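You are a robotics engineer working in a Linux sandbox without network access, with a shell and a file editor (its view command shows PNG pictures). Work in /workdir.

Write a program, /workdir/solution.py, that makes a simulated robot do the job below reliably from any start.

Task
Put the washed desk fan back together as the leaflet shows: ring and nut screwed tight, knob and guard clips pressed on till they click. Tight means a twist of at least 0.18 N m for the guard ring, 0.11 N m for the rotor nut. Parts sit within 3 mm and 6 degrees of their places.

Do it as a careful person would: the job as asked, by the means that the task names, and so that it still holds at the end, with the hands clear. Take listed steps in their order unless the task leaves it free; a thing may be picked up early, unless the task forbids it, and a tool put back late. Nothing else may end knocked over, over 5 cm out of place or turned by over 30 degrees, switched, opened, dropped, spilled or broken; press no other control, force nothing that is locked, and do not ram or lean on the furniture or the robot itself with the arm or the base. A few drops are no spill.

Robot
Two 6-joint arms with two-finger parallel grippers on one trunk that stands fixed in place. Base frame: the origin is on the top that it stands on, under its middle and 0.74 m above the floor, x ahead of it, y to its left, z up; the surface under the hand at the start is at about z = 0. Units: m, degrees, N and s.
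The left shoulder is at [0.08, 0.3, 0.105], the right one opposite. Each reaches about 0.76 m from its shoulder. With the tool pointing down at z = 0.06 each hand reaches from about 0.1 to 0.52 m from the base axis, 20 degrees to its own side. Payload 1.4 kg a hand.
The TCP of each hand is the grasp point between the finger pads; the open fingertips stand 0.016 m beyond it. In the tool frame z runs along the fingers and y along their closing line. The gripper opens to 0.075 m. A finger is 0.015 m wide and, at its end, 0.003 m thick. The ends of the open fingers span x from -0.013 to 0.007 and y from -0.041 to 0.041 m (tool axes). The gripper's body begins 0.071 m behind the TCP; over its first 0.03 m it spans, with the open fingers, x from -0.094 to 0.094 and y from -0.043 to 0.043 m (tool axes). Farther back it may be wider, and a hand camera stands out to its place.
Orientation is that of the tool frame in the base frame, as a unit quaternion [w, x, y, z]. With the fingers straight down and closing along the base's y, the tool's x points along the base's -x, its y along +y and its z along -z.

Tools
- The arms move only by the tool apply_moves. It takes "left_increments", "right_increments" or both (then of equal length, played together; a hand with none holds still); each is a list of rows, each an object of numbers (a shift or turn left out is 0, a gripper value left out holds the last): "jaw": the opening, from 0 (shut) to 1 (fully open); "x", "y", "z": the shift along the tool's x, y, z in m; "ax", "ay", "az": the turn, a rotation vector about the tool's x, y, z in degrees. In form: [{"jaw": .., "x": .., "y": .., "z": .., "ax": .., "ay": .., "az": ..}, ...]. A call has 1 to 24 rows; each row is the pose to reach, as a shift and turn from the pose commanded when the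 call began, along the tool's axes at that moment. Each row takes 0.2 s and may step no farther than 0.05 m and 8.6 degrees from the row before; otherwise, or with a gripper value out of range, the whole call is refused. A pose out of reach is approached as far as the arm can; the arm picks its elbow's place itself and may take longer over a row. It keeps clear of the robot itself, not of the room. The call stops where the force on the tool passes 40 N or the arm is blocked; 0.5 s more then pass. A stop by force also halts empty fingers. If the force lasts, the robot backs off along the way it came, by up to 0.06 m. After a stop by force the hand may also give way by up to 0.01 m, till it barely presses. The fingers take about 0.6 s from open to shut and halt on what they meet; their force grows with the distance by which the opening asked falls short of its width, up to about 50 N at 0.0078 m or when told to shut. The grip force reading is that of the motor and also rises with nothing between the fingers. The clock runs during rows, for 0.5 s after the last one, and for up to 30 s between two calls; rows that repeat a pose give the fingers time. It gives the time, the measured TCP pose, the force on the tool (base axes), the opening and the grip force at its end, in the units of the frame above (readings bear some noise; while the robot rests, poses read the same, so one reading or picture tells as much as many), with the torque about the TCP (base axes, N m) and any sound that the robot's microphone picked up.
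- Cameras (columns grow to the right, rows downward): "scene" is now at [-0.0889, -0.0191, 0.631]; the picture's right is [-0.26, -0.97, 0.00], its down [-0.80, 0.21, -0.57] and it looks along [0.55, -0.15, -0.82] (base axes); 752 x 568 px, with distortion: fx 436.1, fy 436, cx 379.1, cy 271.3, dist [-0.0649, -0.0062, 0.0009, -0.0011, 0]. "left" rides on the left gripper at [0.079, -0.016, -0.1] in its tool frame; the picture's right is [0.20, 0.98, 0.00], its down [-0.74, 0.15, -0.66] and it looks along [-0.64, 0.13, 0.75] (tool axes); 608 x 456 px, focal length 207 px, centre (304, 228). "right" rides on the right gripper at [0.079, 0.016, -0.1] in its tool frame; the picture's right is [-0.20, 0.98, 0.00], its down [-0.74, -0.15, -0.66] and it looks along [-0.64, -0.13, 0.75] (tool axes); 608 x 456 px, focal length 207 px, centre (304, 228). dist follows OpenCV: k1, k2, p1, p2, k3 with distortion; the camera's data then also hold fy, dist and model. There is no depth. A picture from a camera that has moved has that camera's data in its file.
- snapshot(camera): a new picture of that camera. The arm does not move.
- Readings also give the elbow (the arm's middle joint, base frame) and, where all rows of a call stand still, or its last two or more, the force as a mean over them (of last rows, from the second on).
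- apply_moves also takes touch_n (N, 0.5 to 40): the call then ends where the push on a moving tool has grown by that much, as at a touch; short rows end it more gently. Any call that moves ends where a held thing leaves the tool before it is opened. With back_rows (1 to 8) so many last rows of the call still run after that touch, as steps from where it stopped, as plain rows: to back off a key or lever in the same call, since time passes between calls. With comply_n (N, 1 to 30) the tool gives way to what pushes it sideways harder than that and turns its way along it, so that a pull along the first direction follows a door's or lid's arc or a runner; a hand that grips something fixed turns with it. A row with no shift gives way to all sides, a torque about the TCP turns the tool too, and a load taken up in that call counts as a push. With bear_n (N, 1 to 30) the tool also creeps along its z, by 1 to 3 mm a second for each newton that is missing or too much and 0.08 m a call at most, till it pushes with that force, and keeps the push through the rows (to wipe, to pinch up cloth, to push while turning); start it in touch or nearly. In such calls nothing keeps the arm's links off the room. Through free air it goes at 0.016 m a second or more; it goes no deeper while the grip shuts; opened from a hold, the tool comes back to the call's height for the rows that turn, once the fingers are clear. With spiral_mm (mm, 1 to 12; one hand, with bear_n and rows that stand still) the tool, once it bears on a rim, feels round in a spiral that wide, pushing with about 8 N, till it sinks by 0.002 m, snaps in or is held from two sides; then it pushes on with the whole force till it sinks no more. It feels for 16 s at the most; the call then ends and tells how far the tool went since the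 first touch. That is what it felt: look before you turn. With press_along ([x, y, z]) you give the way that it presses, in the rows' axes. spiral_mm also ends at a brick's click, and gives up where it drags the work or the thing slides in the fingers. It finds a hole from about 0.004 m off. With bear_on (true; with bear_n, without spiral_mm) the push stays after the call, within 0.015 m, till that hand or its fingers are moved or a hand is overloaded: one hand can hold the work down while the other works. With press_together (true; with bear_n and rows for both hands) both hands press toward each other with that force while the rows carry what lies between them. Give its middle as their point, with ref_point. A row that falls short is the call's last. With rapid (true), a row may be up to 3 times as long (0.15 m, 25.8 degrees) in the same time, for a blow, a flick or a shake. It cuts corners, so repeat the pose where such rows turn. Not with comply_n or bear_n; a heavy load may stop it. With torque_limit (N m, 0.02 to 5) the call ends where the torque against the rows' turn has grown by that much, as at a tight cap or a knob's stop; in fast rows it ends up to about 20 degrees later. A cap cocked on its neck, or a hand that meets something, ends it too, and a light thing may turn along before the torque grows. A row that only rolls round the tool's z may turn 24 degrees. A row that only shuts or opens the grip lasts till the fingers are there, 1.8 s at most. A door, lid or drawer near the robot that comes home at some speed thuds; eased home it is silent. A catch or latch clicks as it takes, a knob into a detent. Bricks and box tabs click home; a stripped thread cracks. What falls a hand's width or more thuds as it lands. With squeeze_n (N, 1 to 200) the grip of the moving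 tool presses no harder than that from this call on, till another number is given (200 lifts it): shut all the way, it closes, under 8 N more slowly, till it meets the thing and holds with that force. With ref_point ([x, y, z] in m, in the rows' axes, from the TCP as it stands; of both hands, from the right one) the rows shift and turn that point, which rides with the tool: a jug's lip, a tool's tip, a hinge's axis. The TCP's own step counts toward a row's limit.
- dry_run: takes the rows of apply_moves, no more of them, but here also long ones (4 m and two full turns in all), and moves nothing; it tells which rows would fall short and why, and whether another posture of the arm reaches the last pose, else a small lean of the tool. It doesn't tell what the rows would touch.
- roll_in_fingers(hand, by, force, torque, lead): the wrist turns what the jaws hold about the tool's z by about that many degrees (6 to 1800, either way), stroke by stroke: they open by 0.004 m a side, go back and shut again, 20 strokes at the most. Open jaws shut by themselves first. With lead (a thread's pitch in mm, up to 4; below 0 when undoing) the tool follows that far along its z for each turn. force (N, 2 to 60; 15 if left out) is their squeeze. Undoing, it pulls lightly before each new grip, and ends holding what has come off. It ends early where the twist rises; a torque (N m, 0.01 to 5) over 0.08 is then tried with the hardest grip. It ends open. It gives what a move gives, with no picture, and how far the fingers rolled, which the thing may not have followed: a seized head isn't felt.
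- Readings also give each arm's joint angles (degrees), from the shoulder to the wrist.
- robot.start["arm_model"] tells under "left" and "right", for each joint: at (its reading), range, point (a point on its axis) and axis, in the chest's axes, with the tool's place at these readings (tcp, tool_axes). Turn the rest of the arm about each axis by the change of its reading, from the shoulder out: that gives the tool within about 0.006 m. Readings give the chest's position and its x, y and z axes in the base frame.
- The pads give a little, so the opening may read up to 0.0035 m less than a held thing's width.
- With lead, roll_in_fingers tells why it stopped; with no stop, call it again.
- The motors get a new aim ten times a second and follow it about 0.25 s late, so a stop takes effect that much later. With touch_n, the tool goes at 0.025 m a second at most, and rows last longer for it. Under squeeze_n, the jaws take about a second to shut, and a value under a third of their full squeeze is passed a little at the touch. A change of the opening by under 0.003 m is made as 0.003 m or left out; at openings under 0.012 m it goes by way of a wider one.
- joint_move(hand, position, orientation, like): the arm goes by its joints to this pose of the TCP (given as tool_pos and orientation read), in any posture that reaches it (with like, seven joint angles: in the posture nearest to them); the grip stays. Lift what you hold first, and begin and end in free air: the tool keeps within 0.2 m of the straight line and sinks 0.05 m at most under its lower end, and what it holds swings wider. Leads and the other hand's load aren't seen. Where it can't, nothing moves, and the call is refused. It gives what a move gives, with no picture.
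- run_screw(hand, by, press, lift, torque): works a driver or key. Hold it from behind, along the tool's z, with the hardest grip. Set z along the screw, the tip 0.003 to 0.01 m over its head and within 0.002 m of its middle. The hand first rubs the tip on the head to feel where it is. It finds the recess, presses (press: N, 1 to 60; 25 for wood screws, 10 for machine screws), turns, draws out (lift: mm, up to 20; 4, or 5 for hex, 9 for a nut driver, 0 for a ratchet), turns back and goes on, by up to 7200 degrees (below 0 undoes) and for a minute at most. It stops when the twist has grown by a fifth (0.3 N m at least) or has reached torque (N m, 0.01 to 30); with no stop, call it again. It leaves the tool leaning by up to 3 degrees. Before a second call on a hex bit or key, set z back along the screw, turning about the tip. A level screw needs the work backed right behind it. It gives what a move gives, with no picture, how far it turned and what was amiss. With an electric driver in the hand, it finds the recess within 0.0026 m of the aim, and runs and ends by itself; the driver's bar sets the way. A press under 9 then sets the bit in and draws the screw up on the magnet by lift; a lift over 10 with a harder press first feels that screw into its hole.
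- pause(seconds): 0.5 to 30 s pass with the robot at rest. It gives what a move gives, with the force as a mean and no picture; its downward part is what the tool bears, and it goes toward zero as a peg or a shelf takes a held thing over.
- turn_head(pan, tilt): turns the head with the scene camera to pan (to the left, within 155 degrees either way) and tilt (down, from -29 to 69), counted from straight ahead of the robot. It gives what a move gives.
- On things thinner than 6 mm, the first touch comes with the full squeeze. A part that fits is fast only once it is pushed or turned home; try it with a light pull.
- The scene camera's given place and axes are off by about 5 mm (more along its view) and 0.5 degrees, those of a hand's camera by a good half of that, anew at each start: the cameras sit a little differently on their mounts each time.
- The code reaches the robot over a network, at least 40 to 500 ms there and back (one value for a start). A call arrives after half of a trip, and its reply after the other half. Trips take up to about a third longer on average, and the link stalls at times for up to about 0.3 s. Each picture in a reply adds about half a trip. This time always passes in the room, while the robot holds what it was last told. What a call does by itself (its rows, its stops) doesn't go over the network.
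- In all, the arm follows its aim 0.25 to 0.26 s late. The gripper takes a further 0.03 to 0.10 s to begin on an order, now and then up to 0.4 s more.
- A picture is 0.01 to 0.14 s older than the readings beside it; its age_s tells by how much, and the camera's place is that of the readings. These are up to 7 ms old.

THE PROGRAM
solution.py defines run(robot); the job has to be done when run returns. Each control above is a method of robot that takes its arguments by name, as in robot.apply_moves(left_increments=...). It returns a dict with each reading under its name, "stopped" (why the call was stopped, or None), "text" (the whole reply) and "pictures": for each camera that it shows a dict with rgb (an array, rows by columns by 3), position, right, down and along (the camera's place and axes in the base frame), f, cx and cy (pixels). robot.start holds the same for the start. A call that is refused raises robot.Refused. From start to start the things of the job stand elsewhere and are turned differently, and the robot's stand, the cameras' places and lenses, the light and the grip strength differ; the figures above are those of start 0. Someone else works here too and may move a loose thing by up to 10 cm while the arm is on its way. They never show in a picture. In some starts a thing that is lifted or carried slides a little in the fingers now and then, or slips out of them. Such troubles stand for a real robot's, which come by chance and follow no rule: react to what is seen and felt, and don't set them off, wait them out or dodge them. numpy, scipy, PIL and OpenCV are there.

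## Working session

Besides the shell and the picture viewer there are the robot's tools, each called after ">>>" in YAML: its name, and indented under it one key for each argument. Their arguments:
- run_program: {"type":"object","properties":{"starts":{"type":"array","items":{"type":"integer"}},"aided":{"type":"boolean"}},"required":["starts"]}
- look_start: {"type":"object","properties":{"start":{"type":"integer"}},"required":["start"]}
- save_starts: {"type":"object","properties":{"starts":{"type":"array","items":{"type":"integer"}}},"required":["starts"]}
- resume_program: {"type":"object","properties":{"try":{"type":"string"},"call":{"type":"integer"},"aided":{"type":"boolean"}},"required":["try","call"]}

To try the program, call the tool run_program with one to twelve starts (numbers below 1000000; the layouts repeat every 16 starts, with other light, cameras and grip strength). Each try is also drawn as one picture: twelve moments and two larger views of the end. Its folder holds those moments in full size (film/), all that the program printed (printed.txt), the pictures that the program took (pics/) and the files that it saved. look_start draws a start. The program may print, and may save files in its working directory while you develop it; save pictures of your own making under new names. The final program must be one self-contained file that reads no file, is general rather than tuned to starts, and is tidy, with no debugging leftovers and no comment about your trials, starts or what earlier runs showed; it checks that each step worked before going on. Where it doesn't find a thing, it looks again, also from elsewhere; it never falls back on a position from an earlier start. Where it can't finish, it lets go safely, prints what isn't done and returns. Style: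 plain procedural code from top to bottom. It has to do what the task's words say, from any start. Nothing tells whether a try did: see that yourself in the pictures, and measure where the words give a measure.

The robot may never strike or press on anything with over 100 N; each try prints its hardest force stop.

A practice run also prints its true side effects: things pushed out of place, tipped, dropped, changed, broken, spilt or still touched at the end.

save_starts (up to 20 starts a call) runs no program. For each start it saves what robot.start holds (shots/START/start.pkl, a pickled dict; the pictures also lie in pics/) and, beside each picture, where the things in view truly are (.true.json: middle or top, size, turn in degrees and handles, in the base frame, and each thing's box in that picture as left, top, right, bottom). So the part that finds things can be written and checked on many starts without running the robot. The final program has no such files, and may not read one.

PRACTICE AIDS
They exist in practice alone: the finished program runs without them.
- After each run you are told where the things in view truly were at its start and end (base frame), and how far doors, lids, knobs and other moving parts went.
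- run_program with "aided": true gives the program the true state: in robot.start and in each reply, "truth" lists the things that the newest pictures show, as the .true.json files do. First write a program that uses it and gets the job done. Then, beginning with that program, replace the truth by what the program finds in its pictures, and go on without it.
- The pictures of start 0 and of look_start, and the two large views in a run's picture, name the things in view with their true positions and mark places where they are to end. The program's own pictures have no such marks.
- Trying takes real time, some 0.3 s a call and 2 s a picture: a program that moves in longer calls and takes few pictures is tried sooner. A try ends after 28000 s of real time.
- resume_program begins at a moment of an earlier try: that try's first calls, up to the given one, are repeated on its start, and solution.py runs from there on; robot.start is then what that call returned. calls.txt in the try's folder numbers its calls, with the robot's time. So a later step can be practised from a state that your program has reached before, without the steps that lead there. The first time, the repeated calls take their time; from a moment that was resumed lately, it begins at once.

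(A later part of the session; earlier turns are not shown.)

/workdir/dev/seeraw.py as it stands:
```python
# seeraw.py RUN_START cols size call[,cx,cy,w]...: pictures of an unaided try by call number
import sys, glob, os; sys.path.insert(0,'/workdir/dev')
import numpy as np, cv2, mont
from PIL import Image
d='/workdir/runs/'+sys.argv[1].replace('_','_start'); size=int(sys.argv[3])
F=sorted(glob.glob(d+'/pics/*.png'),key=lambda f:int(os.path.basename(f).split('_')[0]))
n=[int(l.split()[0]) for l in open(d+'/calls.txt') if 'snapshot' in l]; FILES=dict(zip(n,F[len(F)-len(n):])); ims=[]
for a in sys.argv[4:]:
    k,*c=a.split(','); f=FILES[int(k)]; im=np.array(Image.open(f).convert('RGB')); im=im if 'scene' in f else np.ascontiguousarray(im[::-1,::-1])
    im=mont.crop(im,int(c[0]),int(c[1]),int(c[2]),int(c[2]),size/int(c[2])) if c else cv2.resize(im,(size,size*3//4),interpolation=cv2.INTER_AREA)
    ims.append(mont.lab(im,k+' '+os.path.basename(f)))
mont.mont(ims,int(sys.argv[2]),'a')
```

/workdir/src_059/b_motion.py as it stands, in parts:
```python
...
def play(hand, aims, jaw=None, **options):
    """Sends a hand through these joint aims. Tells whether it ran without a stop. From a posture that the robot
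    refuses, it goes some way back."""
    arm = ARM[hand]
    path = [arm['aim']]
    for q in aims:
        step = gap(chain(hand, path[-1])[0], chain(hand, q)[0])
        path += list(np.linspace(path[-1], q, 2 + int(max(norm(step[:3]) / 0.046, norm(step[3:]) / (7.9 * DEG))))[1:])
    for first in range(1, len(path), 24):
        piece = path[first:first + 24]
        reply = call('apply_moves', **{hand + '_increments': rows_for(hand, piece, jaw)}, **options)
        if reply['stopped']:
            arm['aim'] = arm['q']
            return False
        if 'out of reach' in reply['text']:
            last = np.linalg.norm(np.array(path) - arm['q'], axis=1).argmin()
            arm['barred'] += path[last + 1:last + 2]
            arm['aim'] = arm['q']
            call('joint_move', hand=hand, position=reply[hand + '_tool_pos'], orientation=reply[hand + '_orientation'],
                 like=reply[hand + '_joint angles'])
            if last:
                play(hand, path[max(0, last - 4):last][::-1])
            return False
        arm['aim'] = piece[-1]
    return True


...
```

View /workdir/v/a.png

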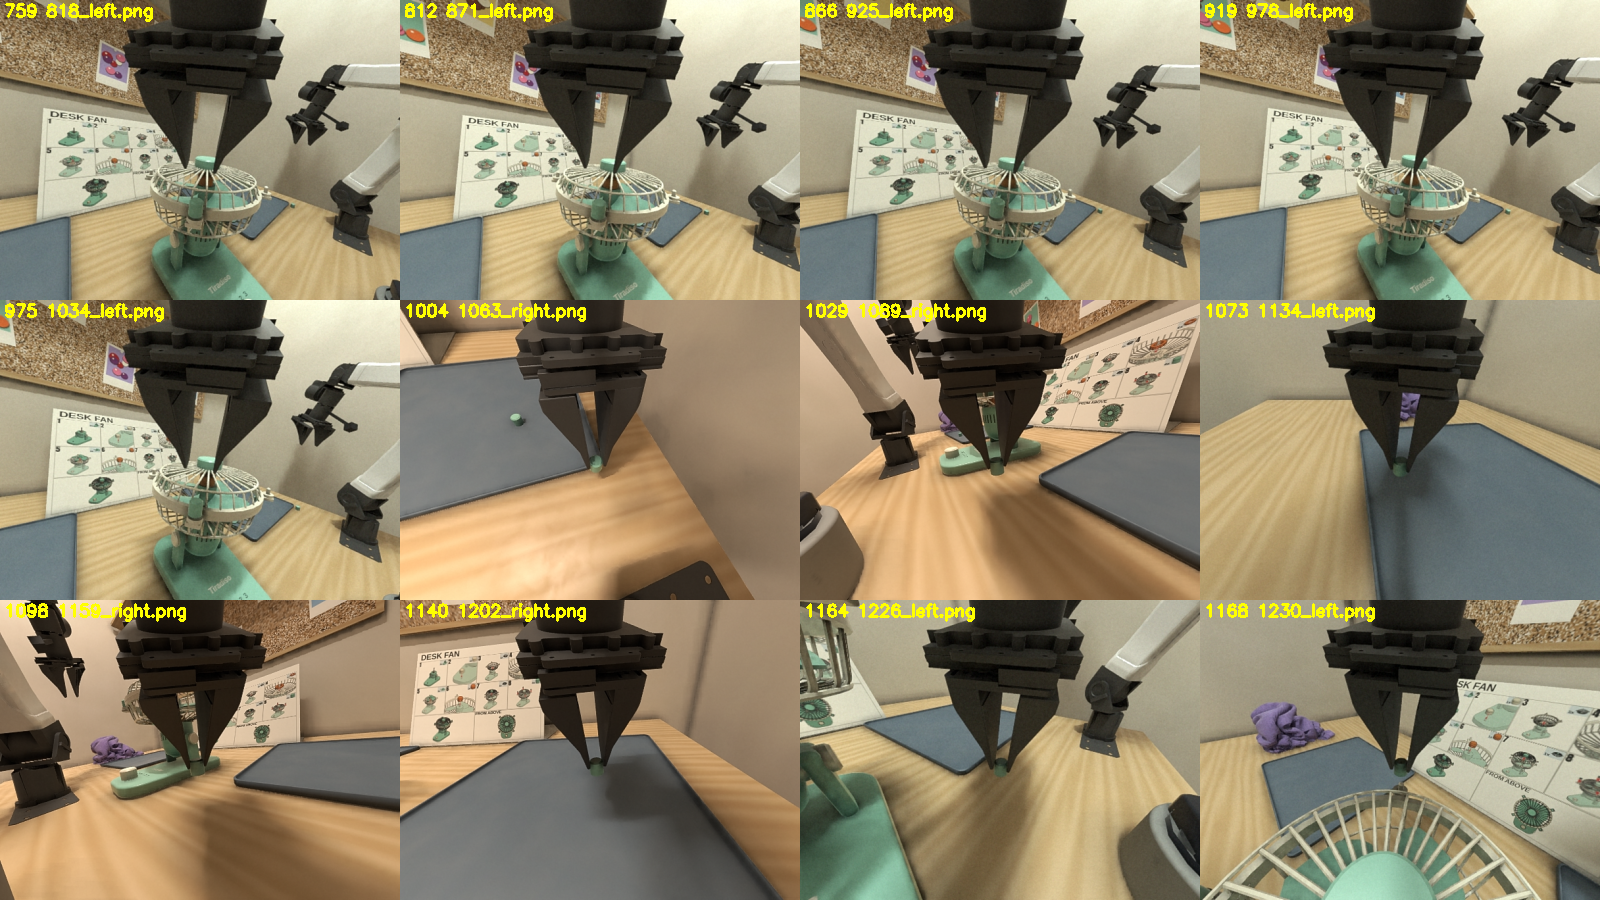

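```bash
cd /workdir && sed -n '500,640p' runs/060_start301/calls.txt | cut -c1-120 | awk '{printf "%s | ", $0} END {print ""}' | sed 's/apply_moves/m/g' | fold -w 220 | head -40; cat dev/stub.py; cat dev/probe.py; cat dev/devlib.py; cat src/j_main.py
```

```text
500 1025.3 s m | 501 1026.4 s m | 502 1027.5 s m | 503 1028.5 s m | 504 1029.6 s m | 505 1030.8 s m | 506 1032.1 s m | 507 1033.4 s m | 508 1036.1 s m | 509 1036.2 s snapshot | 510 1041.1 s m | 511 1044.7 s m | 512 1044.
8 s snapshot | 513 1049.5 s m | 514 1049.7 s snapshot | 515 1053.0 s m | 516 1053.1 s snapshot | 517 1056.6 s m | 518 1059.3 s m | 519 1059.4 s snapshot | 520 1061.9 s m | 521 1063.2 s m | 522 1064.5 s m | 523 1065.7 s m
 | 524 1067.0 s m | 525 1068.8 s m | 526 1071.1 s m | 527 1071.3 s snapshot | 528 1077.2 s m | 529 1079.0 s m | 530 1092.0 s m | 531 1092.2 s snapshot | 532 1092.4 s snapshot | 533 1094.5 s m | 534 1095.8 s m | 535 1097.
1 s m | 536 1098.4 s m | 537 1098.6 s snapshot | 538 1098.8 s snapshot | 539 1101.0 s m | 540 1102.3 s m | 541 1103.6 s m | 542 1104.8 s m | 543 1105.0 s snapshot | 544 1105.3 s snapshot | 545 1108.4 s m | 546 1108.6 s s
napshot | 547 1108.8 s snapshot | 548 1111.6 s m | 549 1112.7 s m | 550 1113.9 s m | 551 1116.2 s m | 552 1116.4 s snapshot | 553 1116.7 s snapshot | 554 1123.0 s m | 555 1127.1 s m | 556 1127.2 s snapshot | 557 1132.4 s
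 m | 558 1132.5 s snapshot | 559 1135.8 s m | 560 1135.9 s snapshot | 561 1142.0 s m | 562 1147.3 s m | 563 1147.5 s snapshot | 564 1149.8 s m | 565 1151.1 s m | 566 1152.4 s m | 567 1154.7 s m | 568 1154.8 s snapshot | 
569 1160.6 s m | 570 1161.7 s m | 571 1168.2 s m | 572 1168.3 s snapshot | 573 1168.5 s snapshot | 574 1171.4 s m | 575 1172.7 s m | 576 1173.9 s m | 577 1175.2 s m | 578 1176.6 s m | 579 1176.7 s snapshot | 580 1177.0 s
 snapshot | 581 1180.5 s m | 582 1180.6 s snapshot | 583 1180.9 s snapshot | 584 1184.1 s m | 585 1185.4 s m | 586 1186.7 s m | 587 1186.9 s snapshot | 588 1187.2 s snapshot | 589 1190.3 s m | 590 1191.7 s m | 591 1193.0
 s m | 592 1194.3 s m | 593 1195.5 s m | 594 1196.8 s m | 595 1198.1 s m | 596 1199.4 s m | 597 1200.7 s m | 598 1201.9 s m | 599 1203.2 s m | 600 1204.7 s m | 601 1205.8 s m | 602 1207.1 s m | 603 1209.7 s m | 604 1210.
8 s m | 605 1212.0 s m | 606 1214.5 s m | 607 1219.5 s m | 608 1224.9 s m | 609 1229.1 s m | 610 1229.3 s snapshot | 611 1232.1 s m | 612 1232.3 s snapshot | 613 1235.1 s m | 614 1235.3 s snapshot | 615 1237.8 s m | 616 
1241.2 s m | 617 1241.3 s snapshot | 618 1244.2 s m | 619 1244.4 s snapshot | 620 1246.8 s m | 621 1248.0 s turn_head | 622 1248.1 s snapshot | 623 1255.0 s m | 624 1255.2 s snapshot | 625 1258.5 s m | 626 1258.8 s snaps
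hot | 627 1261.7 s m | 628 1261.8 s snapshot | 629 1264.9 s m | 630 1265.0 s snapshot | 631 1267.2 s m | 632 1271.5 s m | 633 1271.7 s snapshot | 634 1274.9 s m | 635 1275.1 s snapshot | 636 1278.0 s m | 637 1278.1 s sna
pshot | 638 1280.2 s m | 639 1281.7 s turn_head | 640 1281.9 s snapshot | 
import sys; sys.path.insert(0, '/workdir/dev')
import devlib
def run(robot): devlib.dev(robot)
def run(robot):
    print(robot.start['stopped'], robot.start['text'][:900])
# development glue: loads src/*.py into one namespace and logs what it does
import glob, pickle, time, os, sys, traceback
_SRC = os.environ.get('FAN_SRC', '/workdir/src')
for _f in sorted(glob.glob(_SRC + '/*.py')):
    exec(compile(open(_f).read(), _f, 'exec'), globals())
np.set_printoptions(precision=2, suppress=True, linewidth=200)
CALLS = [0]; DRAWN = []; SHOTS = {}; TRUTH = {}; OUT = [None]; REPLIES = []
NAMES = {'desk fan body': 'body', 'rear guard': 'rear guard', 'fan rotor': 'rotor', 'front guard': 'front guard', 'speed knob': 'knob', 'guard ring': 'ring', 'rotor nut': 'nut', 'guard clip': 'clip'}
def ncall(): return CALLS[0]
def log(*a):
    if OUT[0]: print('[%d %.0f]' % (ncall(), NOW['reply']['clock'] if 'reply' in NOW else 0), *a, file=OUT[0], flush=True)
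def ps(t): return '(%.1f %.1f %.1f | %.1f %.1f %.1f)' % (*t[:3, 3] * 1000, math.asin(np.clip(-t[1, 2], -1, 1)) / DEG, math.asin(np.clip(t[0, 2], -1, 1)) / DEG, yaw_of(t) / DEG) + (' INV' if t[2, 2] < -0.5 else '')
def true_pose(t):
    y = t['yaw'] * DEG; p = np.array(t['centre']); p[2] = t['foot_top_z'][0]
    if t['name'] == 'desk fan body': y -= math.pi / 2; p[:2] -= 0.034 * np.array([math.cos(y), math.sin(y)])
    return upright(p, y)
def truly(kind, near):
    T = [t for t in TRUTH.get('now', []) if NAMES.get(t['name']) == kind]
    if not T: return ''
    t = min(T, key=lambda t: norm(np.array(t['centre']) - near[:3, 3])); p = true_pose(t)
    return 'T(%.0f %.0f %.0f | tilt %s yaw %.0f)' % (*p[:3, 3] * 1e3, t.get('tilt'), yaw_of(p) / DEG)
class Logged:
    def __init__(s, robot): s._r = robot; s.start = robot.start; s.Refused = robot.Refused
    def __getattr__(s, n):
        def f(**kw):
            try: r = getattr(s._r, n)(**kw)
            except s.Refused as e:
                CALLS[0] += 1; log('REFUSED', n, e); raise
            CALLS[0] += 1
            if 'truth' in r and r.get('pictures'): TRUTH['now'] = r['truth']
            REPLIES.append((CALLS[0], n, {k: v for k, v in r.items() if k not in ('pictures', 'truth', 'text')}))
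            odd = [l for l in r['text'].split('\n') if any(k in l.lower() for k in ('heard', 'stopped', 'reach', 'leant', 'left the', 'blocked', 'slid', 'slip'))]
            if odd or r['stopped']: log('  >>', n, r['stopped'], '|'.join(odd)[:300])
            return r
        return f
def hook(name, before=None, after=None, fail=None):
    f = globals()[name]
    def g(*a, **k):
        if before: before(*a, **k)
        try: r = f(*a, **k)
        except RuntimeError:
            if fail: fail(*a, **k)
            raise
        if after: after(r, *a, **k)
        return r
    globals()[name] = g
def slim(v): return {k: x for k, x in v.items() if isinstance(k, str) and k not in ('smooth', 'marks', 'looks', 'matches', 'maps', 'rgb')}
def slim_thing(t): return {k: t[k] for k in ('kind', 'shape', 'pose', 'fits', 'lugs') if k in t}
def checkpoint(name):
    pickle.dump((ARM, STAND, WORLD, FITTED, FLOOR, {k: v for k, v in dict(NOW, gains=GAINS).items() if k not in ('robot', 'reply')}, ncall()), open('ck_%d.pkl' % ncall(), 'wb'))
    log('CK', name, 'cpu %.0f' % time.process_time())
def load_state(path):
    a, s, w, fi, fl, n, c = pickle.load(open(path, 'rb'))
    [x.setdefault('barred', []) for x in a.values()]
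    ARM.update(a); STAND.update(s); WORLD[:] = w; FITTED[:] = fi; FLOOR.update(fl); GAINS.update(n.pop('gains', {})); NOW.update(n); NOW.setdefault('tried', []); CALLS[0] = c
    for t in WORLD + FITTED: t['shape'] = SHAPES[t['kind']]
    if part('body') is not None: part('body')['shape'] = fan_shape()
def restore(robot, run, c):
    load_state(glob.glob(f'/workdir/runs/{run}*/ck_{c}.pkl')[0])
    NOW['robot'] = robot; NOW['reply'] = robot.start; NOW.setdefault('stray', None)
def save():
    pickle.dump((ARM, STAND, SHOTS, DRAWN, REPLIES), open('shots.pkl', 'wb'))
def dn(): return 'd%d' % (len(DRAWN) - 1)
def instrument():
    exec(open('/workdir/dev/hooks.py').read(), globals())
def dev(robot, body=None):
    OUT[0] = open('log.txt', 'w'); instrument()
    try: (body or _run)(Logged(robot))
    except BaseException:
        log(traceback.format_exc()); print(traceback.format_exc()[-700:])
    finally: save()
_run = run
def rest_of(robot, run, c, first):
    restore(robot, run, c)
    for t in WORLD: t.setdefault('lugs', 1.)
    steps = list(STEPS)[first:]
    while steps and attempt(*steps[0]): steps.pop(0)
    attempt(empty_hands); print('left', len(steps))


# ---------------------------------------------------------------- start-up

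CALIBRATION = [    # bearing inward, radius, height, heading off the bearing, tilt
    (0, .28, .27, 0, 30), (0, .42, .26, 35, 35), (-10, .33, .32, 45, 50), (20, .45, .30, 0, 55),
    (20, .30, .25, -45, 35), (40, .42, .27, -40, 40), (40, .27, .31, -10, 45), (10, .25, .26, 25, 25)]


def swing_to(hand, q):
    drive(hand, paced(hand, [ARM[hand]['q'], q], 0.035), learn=True)


def calibrate_robot():
    """Shows each hand's camera the room from many postures, high above the parts."""
    for hand in HANDS:
        here = tool_now(hand)[:3, 3]
        side = bearing(hand, here)
        swing_to(hand, posture(hand, around(hand, side, min(reach(hand, here), 0.42), 0.25), side, 0.3))
    views = []
    for extra in (0, 7):
        for hand, inward in zip(HANDS, (-DEG, DEG)):
            for angle, radius, height, heading, tilt in CALIBRATION:
                place = around(hand, inward * (angle + extra), radius, height)
                swing_to(hand, posture(hand, place, inward * (angle + heading + extra), (tilt + extra) * DEG))
                views.append(look(hand))
            swing_to(hand, parked(hand))
        for pan in (35, -35, 0):
            call('turn_head', pan=pan + extra, tilt=58)
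            views.append(look('scene'))
        fitting = calibrate(views)
        if all(sum(n > 30 for v, n in zip(views, fitting) if v['name'] == hand) >= 6 for hand in HANDS):
            break
    balance_colours(views)
    return [v for v, n in zip(views, fitting) if n > 40]


def level_stand(views):
    """Sets the robot's frame level with the table, by the large parts that stand on it."""
    pairs = []
    for item in filter(None, map(part, ('body', 'rear guard', 'front guard'))):
        best = seeing(views, item)[:6]
        seen = thing(item['kind'], item['pose'], 6 * MM, 5 * MM, 1.5 * DEG, 4 * DEG)
        fit(best, [search(best[:3], seen)], sways=[(0.2 * MM, 0.03 * DEG)] * len(best))
        if seen['fits'] > 0.3:
            pairs.append((item, seen['pose']))
    if pairs:
        STAND['pose'] = pose((0, 0, 0), rot(np.cross(np.median([t[:3, 2] for _, t in pairs], 0), UP)))
        STAND['pose'][2, 3] = np.median([item['pose'][2, 3] - (STAND['pose'] @ t)[2, 3] for item, t in pairs])


def start_up():
    views = calibrate_robot()
    find_parts([v for k, v in enumerate(views) if k % 2 or v['name'] == 'scene'], 0.6)
    level_stand(views)
    views.clear()
    survey()


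# --------------------------------------------------------------------- job

STEPS = [(place_body, 'body'), (mount, 'knob'), (mount, 'rear guard'), (mount, 'ring'), (screw, 'ring'), (mount, 'rotor'),
         (mount, 'nut'), (screw, 'nut'), (mount, 'front guard')] + 4 * [(mount, 'clip')]


def empty_hands():
    """Puts down what a hand holds, and takes both hands out of the way."""
    for hand in HANDS:
        item = ARM[hand]['load']
        if item is not None and holds(hand, item) and not is_on(carried(hand)):
            rise(hand, 0.07)
            home = item['home'] @ inv(item['grip'])
            put_down(hand, [home] + spare_spots(hand, item, item['grip'], np.clip(tilt_of(home), -0.4, 0.65)))
            NOW['stray'] = None
        ARM[hand]['load'] = None
        drive(hand, [ARM[hand]['q']] * 2)
        set_jaw(hand, min(FULL_GAP, finger_gap(hand) + 0.014))
        if norm(parked(hand) - ARM[hand]['q']) > 4 * DEG:
            rise(hand, 0.05)
    return all([park(hand) for hand in 2 * HANDS][2:])


def attempt(step, *arguments):
    """Does a step; after a setback it clears the hands, looks round and tries again."""
    for count in range(9):
        try:
            if count:
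                empty_hands()
                survey()
            step(*arguments)
            NOW.update(mistaken=[], tried=[])
            return True
        except Exception as trouble:
            print(f'Setback: {trouble}.')
    return False


def run(robot):
    NOW.update(robot=robot, heard='', mistaken=[], tried=[], stray=None)
    for hand in HANDS:
        set_up_arm(hand, robot.start)
    take_readings(robot.start)
    steps = list(STEPS)
    if attempt(start_up):
        while steps and attempt(*steps[0]):
            steps.pop(0)
    attempt(empty_hands)
    print('Not done: ' + ', '.join(f'{step.__name__} {kind}' for step, kind in steps) if steps else 'The fan is put together.')
```

```bash
cd /workdir && python3 dev/seeraw.py 060_301 4 400 572,304,270,120 573,304,228,240 579,304,270,120 580,304,228,240 582,304,270,120 583,304,228,240 587,304,270,120 588,304,228,240 652,304,290,160 705,304,290,160 975,304,290,160 991,304,228,400; cp dev/stub.py solution.py
```

```text
(no output)
```

View /workdir/v/a.png

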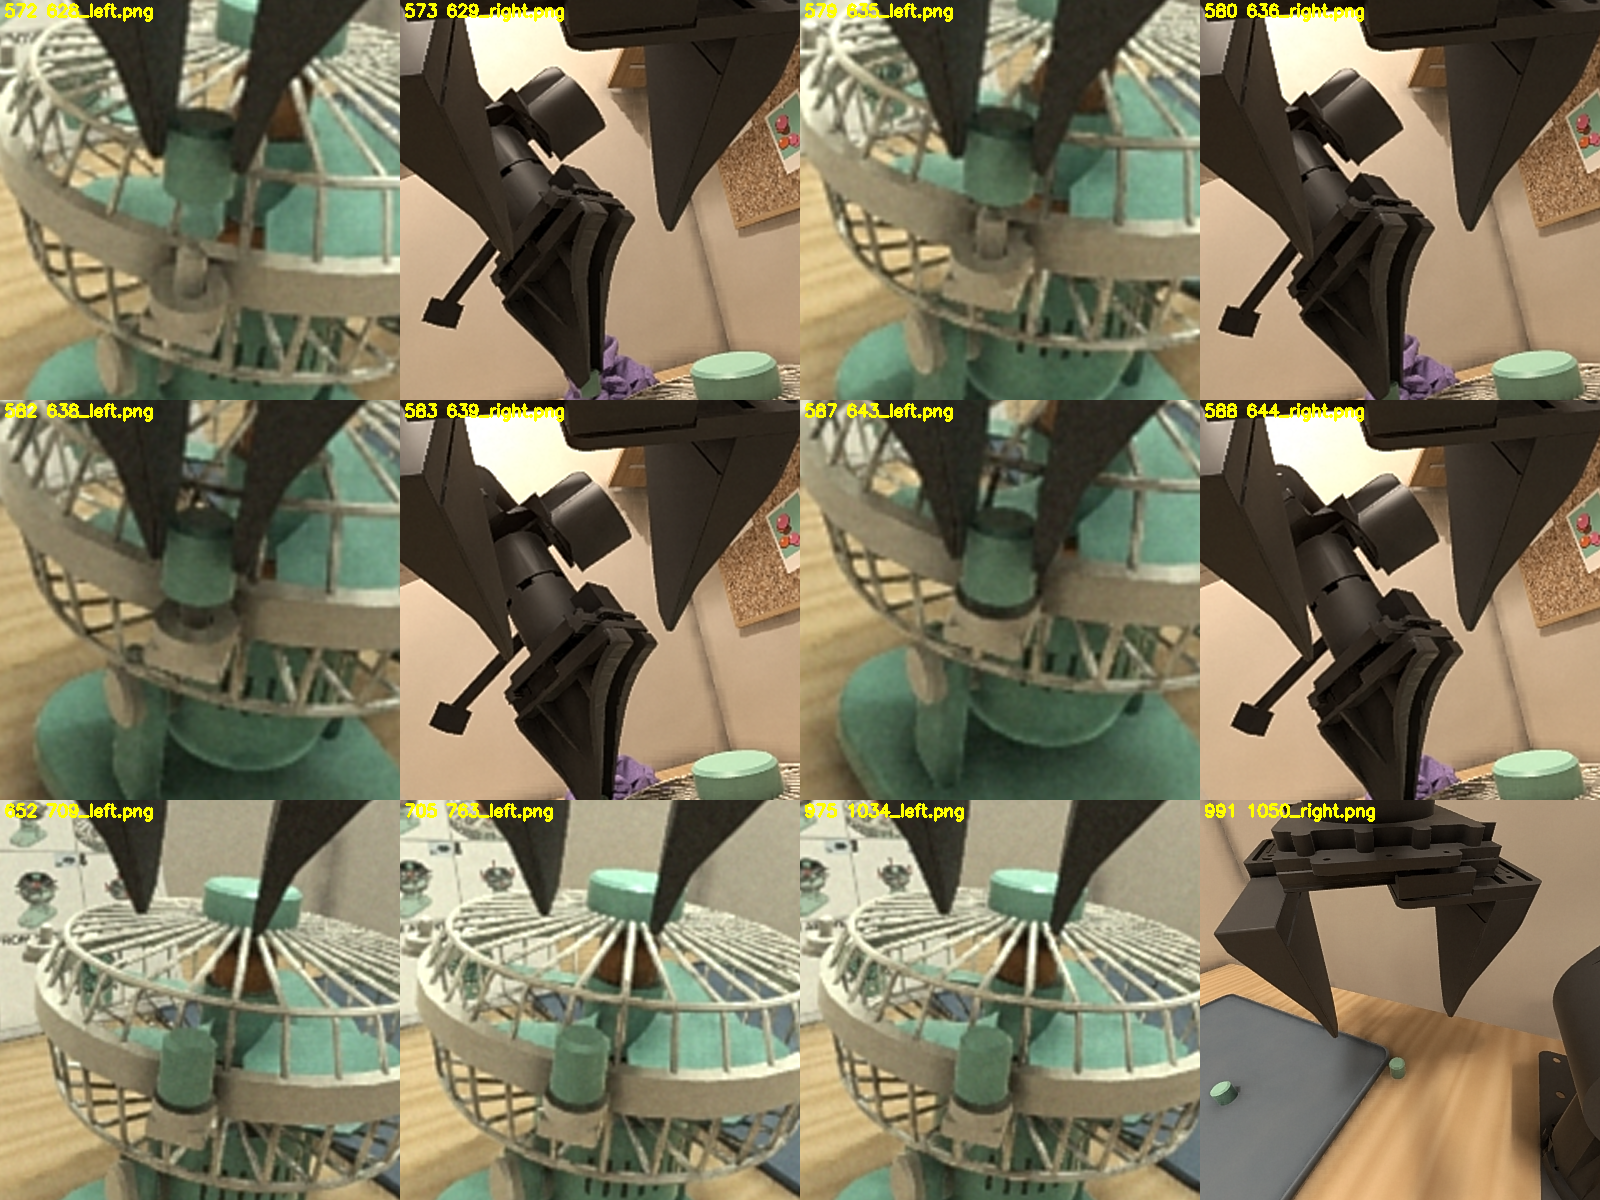

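>>> run_program:
  starts: [301]
  aided: true

```text
start 301: the program ran to its end; ended at 1906 s after 935 calls; force stops 0; side effects: none; picture: runs/061_start301/film.png
truly, at the start (base frame, m): desk fan body middle [0.419, 0.2, 0.084], turned -88.0 degrees; rear guard middle [0.443, 0.537, 0.036], turned -90.0 degrees; fan rotor middle [0.304, -0.079, 0.02], turned -55.0 degrees; front guard middle [0.447, -0.232, 0.029], turned -90.0 degrees; speed knob middle [0.385, 0.343, 0.013], turned 114.0 degrees; guard ring middle [0.475, 0.365, 0.011], turned -90.0 degrees; rotor nut middle [0.339, 0.391, 0.015], turned 90.0 degrees; guard clip middle [0.261, 0.461, 0.013], turned -66.0 degrees; guard clip middle [0.22, 0.298, 0.008], turned -55.0 degrees; guard clip middle [0.212, -0.313, 0.008], turned 132.0 degrees; guard clip middle [0.335, -0.222, 0.013], turned -56.0 degrees; right fan tray middle [0.385, -0.165, 0.006], turned -90.0 degrees; left fan tray middle [0.385, 0.475, 0.006], turned -90.0 degrees; desk fan leaflet middle [0.647, 0.155, 0.133], turned -90.0 degrees
truly, at the end (base frame, m): desk fan body middle [0.236, 0.143, 0.084], turned -91.0 degrees; rear guard middle [0.27, 0.143, 0.136], turned 179.0 degrees; fan rotor middle [0.27, 0.143, 0.141], turned -4.0 degrees; front guard middle [0.27, 0.143, 0.177], turned 0.0 degrees; speed knob middle [0.158, 0.144, 0.03], turned 6.0 degrees; guard ring middle [0.27, 0.143, 0.115], turned -136.0 degrees; rotor nut middle [0.27, 0.143, 0.166], turned 21.0 degrees; guard clip middle [0.341, 0.071, 0.165], turned -164.0 degrees; guard clip middle [0.199, 0.215, 0.165], turned -16.0 degrees; guard clip middle [0.198, 0.072, 0.165], turned 79.0 degrees; guard clip middle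 [0.342, 0.214, 0.165], turned 98.0 degrees; left fan tray middle [0.385, 0.475, 0.006], turned -90.0 degrees; right fan tray middle [0.385, -0.165, 0.006], turned -90.0 degrees; daisy t-shirt middle [0.332, 0.787, 0.044], its own corners (two of the hem, then the upper outer ends) [[0.34, 0.693, 0.003], [0.314, 0.797, 0.002], [0.461, 0.706, 0.012], [0.273, 0.718, 0.001]], the middle of its top edge [0.364, 0.897, 0.005], 12% lying open
Setback: the nut has been moved.
Setback: the clip does not click.
Setback: cannot get at the clip.
The fan is put together.
```

```bash
cd /workdir && cat dev/build.sh && sh dev/build.sh; cmp solution.py solution_059.py && echo rebuilt-same; grep -n "mount\|Setback\|CK" runs/061_start301/log.txt | tail -30 | cut -c1-200
```

```text
#!/bin/bash
cd /workdir && cat src/*.py > solution.py && python -c "import ast;ast.parse(open('solution.py').read())" && wc -l solution.py
2333 solution.py
rebuilt-same
8:[56 110] CK ('body',) cpu 28
14:[84 174] ===== mount knob
15:[84 174] CK ('knob',) cpu 33
35:[122 242] ===== mount rear guard
36:[122 242] CK ('rear guard',) cpu 40
55:[172 322] ===== mount ring
56:[172 322] CK ('ring',) cpu 50
73:[217 398] CK ('ring',) cpu 62
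88:[280 548] ===== mount rotor
89:[280 548] CK ('rotor',) cpu 64
103:[320 617] ===== mount nut
104:[320 617] CK ('nut',) cpu 73
126:[387 736] CK ('nut',) cpu 86
155:[516 1076] ===== mount front guard
156:[516 1076] CK ('front guard',) cpu 89
170:[562 1158] ===== mount clip
171:[562 1158] CK ('clip',) cpu 103
222:[718 1458] ===== mount clip
223:[718 1458] CK ('clip',) cpu 131
257:[786 1594] ===== mount clip
258:[786 1594] CK ('clip',) cpu 155
288:[857 1748] ===== mount clip
289:[857 1748] CK ('clip',) cpu 176
324:[928 1889] CK () cpu 194
```

```bash
cd /workdir && cat dev/hooks.py | cut -c1-260
```

```text
def true_rel(item, rel):
    T = TRUTH.get('now', []); B = [t for t in T if t['name'] == 'desk fan body']; P = [t for t in T if NAMES.get(t['name']) == item['kind']]
    if not B or not P: return ''
    p = min(P, key=lambda t: norm(np.array(t['centre']) - middle_of(item))); b = true_pose(B[0])
    e = apply(rel, UP * height_of(item) / 2) - apply(inv(b), p['centre'])
    return 'ERR %.1f %.1f %.1f tilt %s' % (*e * 1e3, p.get('tilt'))
def _shot(v, name): v['i'] = ncall(); SHOTS[ncall()] = slim(v)
hook('look', after=_shot)
hook('fit', after=lambda vs, views, things, others=(), **k: DRAWN.append(([slim(v) for v in vs], [slim_thing(t) for t in things], [slim_thing(t) for t in others])))
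hook('need', before=lambda c, t: c or log('TROUBLE', t))
def _traced(step):
    def f(*a):
        try: return step(*a)
        except RuntimeError: raise
        except Exception: log('BUG', traceback.format_exc()); raise
    f.__name__ = step.__name__; return f
_attempt = attempt
def attempt(step, *a):
    log('=====', step.__name__, *a); 'kind' in (part('body') or {}) and checkpoint(str(a))
    return _attempt(_traced(step), *a)
survey = _traced(survey); empty_hands = _traced(empty_hands)
hook('calibrate', after=lambda n, v: log('calibrate', n.astype(int)))
hook('level_stand', after=lambda r, v: log('stand', ps(STAND['pose'])))
hook('find_parts', after=lambda r, *a: log('found', ' '.join('%s %.2f (%.0f %.0f)' % (t['kind'], t.get('merit', 0), *t['pose'][:2, 3] * 1e3) for t in WORLD), 'back %.2f' % FLOOR['back'], {h: round(v, 2) for h, v in FLOOR['side'].items()}))
_ex = lambda hand, item: log('examine', hand, item['kind'], ps(item['pose']), 'f%.2f' % item['fits'], truly(item['kind'], item['pose']), dn())
hook('examine', after=_ex, fail=lambda item: _ex('-', item))
hook('fit_fan', after=lambda r, *a: _M[0] and part('body')['fits'] or log('fan', ps(part('body')['pose']), 'f%.2f l%.2f' % (part('body')['fits'], part('body')['lugs']), dn()))
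hook('work_spot', after=lambda r, f: log('spot', ps(r)))
def _ch(r, hand, item, goals, lift, force=0):
    if r[1] is None: return log('choose', hand, item['kind'], 'none')
    T, G = item['pose'] @ r[1], r[2] @ r[1]
    log('choose', hand, item['kind'], 'merit %.2f tilt %.0f aside %.0f %.0f' % (r[0], math.acos(-T[2, 2]) / DEG, wrap(heading_of(T) - bearing(hand, T[:3, 3])) / DEG, wrap(heading_of(G) - bearing(hand, G[:3, 3])) / DEG), 'pinch', apply(r[1], PINCH) * 1e3)
hook('choose', after=_ch)
hook('take', after=lambda r, hand, item, grip: log('take', hand, item['kind'], 'f%.2f gap %.1f' % (item['fits'], finger_gap(hand) * 1e3), 'grip err', gap(inv(grip), item['grip'])[:3] * 1e3, dn()),
     fail=lambda hand, item, grip: log('take failed f%.2f gap %.1f' % (item['fits'], finger_gap(hand) * 1e3), dn()))
_G = [None]
def _sl(hand, rel=None):
    item = ARM[hand]['load']; g = gap(_G[0], item['grip']); fan = part('body')
    log('  load', item['kind'], 'f%.2f' % item['fits'], 'dgrip', np.round(np.r_[g[:3] * 1e3, g[3:] / DEG], 1), *(['rel', ps(rel), 'w%.2f fan f%.2f l%.2f' % (item['last'], fan['fits'], fan['lugs']), true_rel(item, rel)] if rel is not None else []), dn())
_M = [False]
def _bm(hand, *a): _M[0] = True; _G[0] = ARM[hand]['load']['grip'].copy()
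def _am(r, hand, *a): _M[0] = False; _sl(hand, r)
hook('measure', before=_bm, after=_am, fail=lambda hand, *a: _am(None, hand))
hook('see_load', before=lambda hand, *a: _M[0] or _G.__setitem__(0, ARM[hand]['load']['grip'].copy()), after=lambda r, hand, v: _M[0] or _sl(hand), fail=lambda hand, v: _M[0] or _sl(hand))
hook('watch', after=lambda r, hand, s: log('watch', hand, r, 'dist %.0f' % (1e3 * norm(apply(tool_now(hand), ARM[hand]['camera'][:3, 3]) - s.mean(0)))))
hook('travel', after=lambda r, hand, q: r or log('no travel', hand, None if q is None else ps(true_tool(hand, q))))
hook('line_up', before=lambda hand, eyes, place, across: log('line_up', ps(place)))
hook('dip', after=lambda r, hand, p, d: log('  dip %.1f' % (d * 1e3), r, NOW['reply'][hand + '_ft_force']))
hook('press', after=lambda r, hand, p, a, b: log('  press', a, b, r, NOW['reply'][hand + '_ft_force'], 'z %.1f' % (tool_now(hand)[2, 3] * 1e3)))
def _in(r, views, item):
    t = DRAWN[-1][1][0]
    log('inspect', r, item['kind'], ps(inv(part('body')['pose']) @ t['pose']), 'f%.2f l%.2f' % (t['fits'], t.get('lugs', 0)), truly(item['kind'], t['pose']), truly('body', t['pose']), dn())
hook('sits', after=_in)
hook('find_stray', after=lambda r, item: log('stray', bool(r), item['kind'], ps(inv(part('body')['pose']) @ item['pose']), 'f%.2f l%.2f' % (item['fits'], item['lugs']), dn()))
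hook('widest_stroke', after=lambda r, hand, item: log('stroke', hand, np.degrees(r[1:])))
hook('twist', after=lambda r, hand: _TW.append('%.0f:%.2f' % (heading_of(tool_now(hand)) / DEG, r)))
_TW = []
def _sj(r, hand, opening):
    if _TW: log('  twists', ' '.join(dict.fromkeys(_TW)), 'turned', [round(t['turned'] / DEG) for t in FITTED if 'turned' in t]); _TW.clear()
hook('set_jaw', after=_sj)
hook('turn_over', before=lambda hand, item: log('turn_over', hand, ps(item['pose'])))
hook('hand_across', before=lambda hand, item, *a: log('hand_across', hand, ps(item['pose'])))
hook('put_down', before=lambda hand, tools: log('put_down', hand, len(tools), ps(tools[0] @ ARM[hand]['load']['grip'])))
hook('map_rims', after=lambda r, v, item: len(FLOOR['rims']) and log('  rim at %.0f' % (1e3 * np.linalg.norm(FLOOR['rims'][:, :2] - item['pose'][:2, 3], axis=1).min())))
_Z = [0]
def _hf(r, hand): log('  holds_fast', r, 'risen max', _Z[0])
hook('holds_fast', after=_hf)
hook('balance_colours', after=lambda r, v: log('gains', GAINS))
```

```bash
cd /workdir && sed -n '170,222p' runs/061_start301/log.txt | cut -c1-250
```

```text
[562 1158] ===== mount clip
[562 1158] CK ('clip',) cpu 103
[570 1179]   rim at 21
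[570 1179] examine left clip (217.4 296.9 0.5 | 0.9 -1.7 -4.2) f0.75 T(220 298 0 | tilt 0 yaw -55) d277
[570 1179] choose left clip merit 0.65 tilt 31 aside -85 -20 pinch [ 0.    0.   12.27]
[577 1197] take left clip f0.81 gap 13.3 grip err [0.24 0.   0.84] d278
[579 1199]   load clip f0.91 dgrip [-0.4  0.  -0.1  0.  -0.6 -0. ] d279
[582 1213] watch right True dist 274
[582 1213] line_up (71.9 -71.8 167.0 | -0.0 0.0 -149.9)
[584 1213]   load clip f0.92 dgrip [ 0.1 -0.  -0.1  0.  -0.1 -0. ] rel (72.3 -73.8 183.1 | 0.3 -0.1 -149.9) w0.95 fan f0.77 l0.75 ERR -1.0 -0.5 -0.4 tilt 1 d284
[591 1221]   load clip f0.81 dgrip [ 0.1  0.   0.2 -0.   0.4  0. ] rel (75.0 -72.6 173.5 | -0.4 0.2 -149.6) w0.91 fan f0.79 l0.80 ERR -0.3 -0.3 -0.0 tilt 0 d289
[592 1225]   dip 12.1 True [-1.0, -0.6, 0.3]
[594 1225]   load clip f0.90 dgrip [ 1.5 -0.3 -2.2 -0.2  1.4 -0.1] rel (72.7 -73.2 159.9 | -3.5 -6.7 -149.1) w0.59 fan f0.77 l0.80 ERR 0.6 -1.3 0.3 tilt 6 d299
[595 1229]   press 3 6 True [-0.4, 0.2, 6.4] z 180.1
[596 1230]   press 6 9 True [-0.4, -0.8, 8.6] z 179.1
[597 1231]   press 9 12 True [-2.0, 0.4, 10.4] z 177.9
[598 1233]   press 12 15 True [-2.4, 0.8, 14.7] z 177.6
[599 1234]   press 15 18 True [-3.8, 2.5, 15.7] z 176.9
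[600 1235]   press 18 21 True [-4.0, 2.9, 19.3] z 176.6
[601 1236]   press 21 24 True [-4.2, 2.8, 21.2] z 176.1
[602 1238]   press 24 27 True [-4.1, 3.8, 24.8] z 174.6
[603 1239]   press 27 30 True [-4.8, 4.8, 28.5] z 174.5
[604 1240]   press 30 33 True [-4.7, 6.0, 30.6] z 174.2
[605 1242]   press 33 36 True [-4.8, 6.1, 35.7] z 174.0
[606 1243]   press 0 0 True [-1.7, -0.1, 3.1] z 178.7
[606 1243] TROUBLE the clip does not click
[628 1286] fan (266.1 142.7 0.0 | 0.0 -0.1 178.8) f0.79 l0.77 d303
[628 1286] found body 0.76 (266 143) clip 0.92 (260 462) clip 0.88 (332 -222) clip 0.71 (209 -312) back 0.55 {'left': np.float64(0.76), 'right': 0.49}
[648 1321] found body 0.76 (266 143) clip 0.95 (260 462) clip 0.92 (332 -222) clip 0.83 (209 -312) back 0.55 {'left': np.float64(0.76), 'right': 0.49}
[648 1321] no travel right None
[653 1335] fan (263.5 145.2 2.6 | 0.5 0.5 178.9) f0.76 l0.61 d307
[653 1335] stray True clip (67.9 -80.9 151.2 | -5.7 2.5 -155.1) f0.89 l0.35 d309
[655 1342] choose left clip none
[655 1342] choose right clip none
[655 1342] TROUBLE cannot get at the clip
[673 1371] fan (266.4 142.6 0.1 | 0.0 -0.2 178.8) f0.77 l0.71 d313
[673 1371] found body 0.76 (266 143) clip 0.89 (260 462) clip 0.88 (332 -225) clip 0.71 (209 -312) back 0.55 {'left': np.float64(0.76), 'right': 0.49}
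[693 1406] found body 0.76 (266 143) clip 0.92 (260 459) clip 0.91 (332 -222) clip 0.84 (209 -312) clip 0.37 (263 465) back 0.55 {'left': np.float64(0.76), 'right': 0.49}
[693 1406] no travel right None
[698 1420] fan (263.6 145.3 2.6 | 0.5 0.5 178.9) f0.76 l0.56 d317
[698 1420] stray True clip (71.1 -71.6 157.2 | -1.8 0.1 -149.5) f0.88 l0.35 d319
[700 1428] choose left clip merit 0.69 tilt 34 aside -19 -20 pinch [-0.    0.   12.38]
[700 1428] choose right clip none
[708 1443] take left clip f0.86 gap 12.9 grip err [-0.02 -0.    0.2 ] d321
[709 1445]   press 3 6 True [0.0, 0.7, 6.0] z 179.6
[710 1446]   press 6 9 True [-1.2, 0.7, 8.2] z 179.3
[711 1447]   press 9 12 True [-3.1, 3.4, 11.3] z 178.8
[712 1448]   press 12 15 True [-3.0, 3.0, 14.2] z 178.7
[713 1450]   press 15 18 True [-3.1, 2.9, 17.8] z 178.3
[714 1450]   >> apply_moves None heard: snap
[714 1451]   press 18 21 True [-2.6, 3.6, 19.9] z 176.5
[715 1452]   press 21 0 True [-0.7, 1.3, 1.2] z 180.1
[718 1458] ===== mount clip
```

```bash
cd /workdir && cat src/b_motion.py
```

```text
# ------------------------------------------------------------------ motion
# Each joint is a spring with friction. Aims are set beyond the wanted angles by what the
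# friction takes, and by what is needed for a push.

STIFF = np.array([80., 80., 80., 10., 10., 10.])    # N m per radian
SCATTER = 0.16 * DEG                                # how exactly a joint can be put


def need(condition, trouble):
    if not condition:
        raise RuntimeError(trouble)


def call(name, **arguments):
    reply = getattr(NOW['robot'], name)(**arguments)
    if 'left_tool_pos' in reply:
        take_readings(reply)
    NOW['heard'] += reply['text'].partition('heard:')[2].partition('\n')[0]
    return reply


def take_readings(reply):
    NOW['reply'] = reply
    for hand in HANDS:
        arm = ARM[hand]
        w, x, y, z = reply[hand + '_orientation']
        read = pose(reply[hand + '_tool_pos'], Rotation.from_quat([x, y, z, w]).as_matrix())
        q = np.radians(reply[hand + '_joint angles'])[JOINTS]
        tool, points, axes = chain(hand, q)
        weight = np.array([1 / 1e-4] * 3 + [1 / 8e-4] * 3)
        j = levers(tool[:3, 3], points, axes) * weight[:, None]
        q = q + np.linalg.solve(j.T @ j + np.eye(6) / 6e-4 ** 2, j.T @ (gap(tool, read) * weight))
        moved = np.abs(q - arm['q']) > 0.08 * DEG
        arm['slack'] = np.clip(arm['slack'] - (q - arm['q']) * moved, -PLAY, PLAY)
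        arm['q'] = q


def tool_now(hand):
    return true_tool(hand, ARM[hand]['q'], ARM[hand]['slack'])


def rows_for(hand, aims, jaw):
    start = chain(hand, ARM[hand]['aim'])[0]
    rows = []
    for q in aims:
        t = inv(start) @ chain(hand, q)[0]
        values = np.concatenate([t[:3, 3], np.degrees(rotvec(t[:3, :3]))])
        rows.append(dict(zip(('x', 'y', 'z', 'ax', 'ay', 'az'), map(float, values))))
        if jaw is not None:
            rows[-1]['jaw'] = float(min(1., max(0., jaw)))
    return rows


def play(hand, aims, jaw=None, **options):
    """Sends a hand through these joint aims. Tells whether it ran without a stop. From a posture that the robot
    refuses, it goes some way back."""
    arm = ARM[hand]
    path = [arm['aim']]
    for q in aims:
        step = gap(chain(hand, path[-1])[0], chain(hand, q)[0])
        path += list(np.linspace(path[-1], q, 2 + int(max(norm(step[:3]) / 0.046, norm(step[3:]) / (7.9 * DEG))))[1:])
    for first in range(1, len(path), 24):
        piece = path[first:first + 24]
        reply = call('apply_moves', **{hand + '_increments': rows_for(hand, piece, jaw)}, **options)
        if reply['stopped']:
            arm['aim'] = arm['q']
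            return False
        if 'out of reach' in reply['text']:
            last = np.linalg.norm(np.array(path) - arm['q'], axis=1).argmin()
            arm['barred'] += path[last + 1:last + 2]
            arm['aim'] = arm['q']
            call('joint_move', hand=hand, position=reply[hand + '_tool_pos'], orientation=reply[hand + '_orientation'],
                 like=reply[hand + '_joint angles'])
            if last:
                play(hand, path[max(0, last - 4):last][::-1])
            return False
        arm['aim'] = piece[-1]
    return True


def drive(hand, path, pushes=None, learn=False, **options):
    """Takes the motors through these angles. Pushes: a force and a torque at the TCP for each of them."""
    arm = ARM[hand]
    aims, held, way = [], arm['q'], np.zeros(6)
    for k, q in enumerate(path):
        moving = np.abs(q - held) > 0.06 * DEG
        way, held = np.where(moving, np.sign(q - held), way), np.where(moving, q, held)
        aims.append(q + arm['sag'] + way * arm['drag'])
        if pushes is not None:
            aims[-1] += jacobian(hand, q).T @ pushes[k] / STIFF
    done = play(hand, np.clip(aims, *(arm['range'] + [0.3 * DEG, -0.3 * DEG]).T), **options)
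    if done and learn:
        miss = np.clip(path[-1] - arm['q'], -0.6 * DEG, 0.6 * DEG) * np.abs(way)
        arm['sag'] = arm['sag'] + 0.45 * miss
        arm['drag'] = np.clip(arm['drag'] + 0.15 * miss * way, 0.1 * DEG, 1.2 * DEG)
    return done


def paced(hand, corners, stride):
    """Motor angles along these corners, a row's length apart, that start and end gently."""
    fine = np.vstack([np.linspace(a, b, 5)[1:] for a, b in zip(corners, corners[1:])])
    fine = np.vstack([corners[0], fine])
    tools = [chain(hand, q)[0] for q in fine]
    steps = [gap(a, b) for a, b in zip(tools, tools[1:])]
    way = np.cumsum([0] + [max(norm(s[:3]) / stride, norm(s[3:]) / min(6.5 * DEG, 5 * stride), 1e-6) for s in steps])
    last = min(1., way[-1])
    main = np.linspace(0, way[-1] - 0.6 * last, math.ceil(way[-1] - 0.6 * last) + 1)
    stops = np.concatenate([[0.35 * main[1]], main[1:], way[-1] - last * np.array([0.3, 0.12, 0.035, 0])])
    return list(np.array([np.interp(stops, way, angles) for angles in fine.T]).T)


def line(hand, target):
    """Motor angles along the straight line to this pose, or None."""
    corners = [ARM[hand]['q']]
    start = true_tool(hand, corners[0])
    step = gap(start, target)
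    count = math.ceil(max(norm(step[:3]) / 0.015, norm(step[3:]) / (10 * DEG), 1))
    for k in range(1, count + 1):
        corners.append(motor_angles(hand, nudged(start, step * k / count), corners[-1]))
        if margin(hand, corners[-1]) < min(0.7 * DEG, margin(hand, corners[0])):
            return None
    return corners


def glide(hand, target, stride=0.012, learn=True):
    corners = line(hand, target)
    return corners is not None and drive(hand, paced(hand, corners, stride), learn=learn)


def dip_way(hand, point):
    """How this point of the tool moves for each metre that the shoulder alone lowers it, and the angles for that."""
    tool, points, axes = chain(hand, link_angles(hand, ARM[hand]['q']))
    lever = footing(hand)[:3, :3] @ levers(apply(tool, point), points, axes)[:3, 1]
    return lever / -lever[2], np.eye(6)[1] / -lever[2]


def dip(hand, point, depth):
    """Lowers or lifts the hand by the shoulder alone: the other joints stick, so the path is exact."""
    q, step = ARM[hand]['q'], depth * dip_way(hand, point)[1]
    return drive(hand, [q + step * f for f in np.linspace(0, 1, 3 + int(abs(depth) / 0.002))[1:]] + [q + step])


def settle(hand, target, point, across=0.5 * MM, up=1.2 * MM, turn=1. * DEG, hover=0., tries=7):
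    """Brings this point of the tool to its place in the target pose, moving only the joints that help.

    With hover it ends that much higher, from where a dip leads to the place."""
    weight = np.diag(1 / np.array([across, across, up, turn, turn, turn]))
    if hover:
        way, angles = dip_way(hand, point)
        weight[:2, 2] = way[:2] / across
        target = nudged(target, -hover * jacobian(hand, ARM[hand]['q']) @ angles)
    for attempt in range(tries + 1):
        q = ARM[hand]['q']
        error = weight @ gap(tool_now(hand) @ pose(point), target @ pose(point))
        if max(norm(error[:2]), abs(error[2]), norm(error[3:])) < 1 or attempt == tries:
            return norm(error[:2]) < 2
        tool, points, axes = chain(hand, link_angles(hand, q))
        j = weight @ levers(apply(tool, point), points, axes)
        choices = []
        for subset in range(1, 64):
            used = j * [(subset >> i) & 1 for i in range(6)]
            step = np.linalg.solve(used.T @ used + np.eye(6) / (20 * DEG) ** 2, used.T @ error)
            choices.append((norm(error - used @ step) ** 2 + norm(used * SCATTER) ** 2, subset, step))
        step = min(choices)[2]
        step = np.where(np.abs(step) > 1e-9, np.sign(step) * np.maximum(np.abs(step), 0.07 * DEG), 0)
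        if not drive(hand, [q + step * f for f in (0.5, 0.85, 1)], learn=True):
            return False


def set_jaw(hand, opening):
    """Opens or shuts the fingers; returns the gap between them."""
    play(hand, [ARM[hand]['aim']] * 2, opening / FULL_GAP)
    return finger_gap(hand)


def finger_gap(hand):
    return NOW['reply'][hand + '_finger_gap']
```

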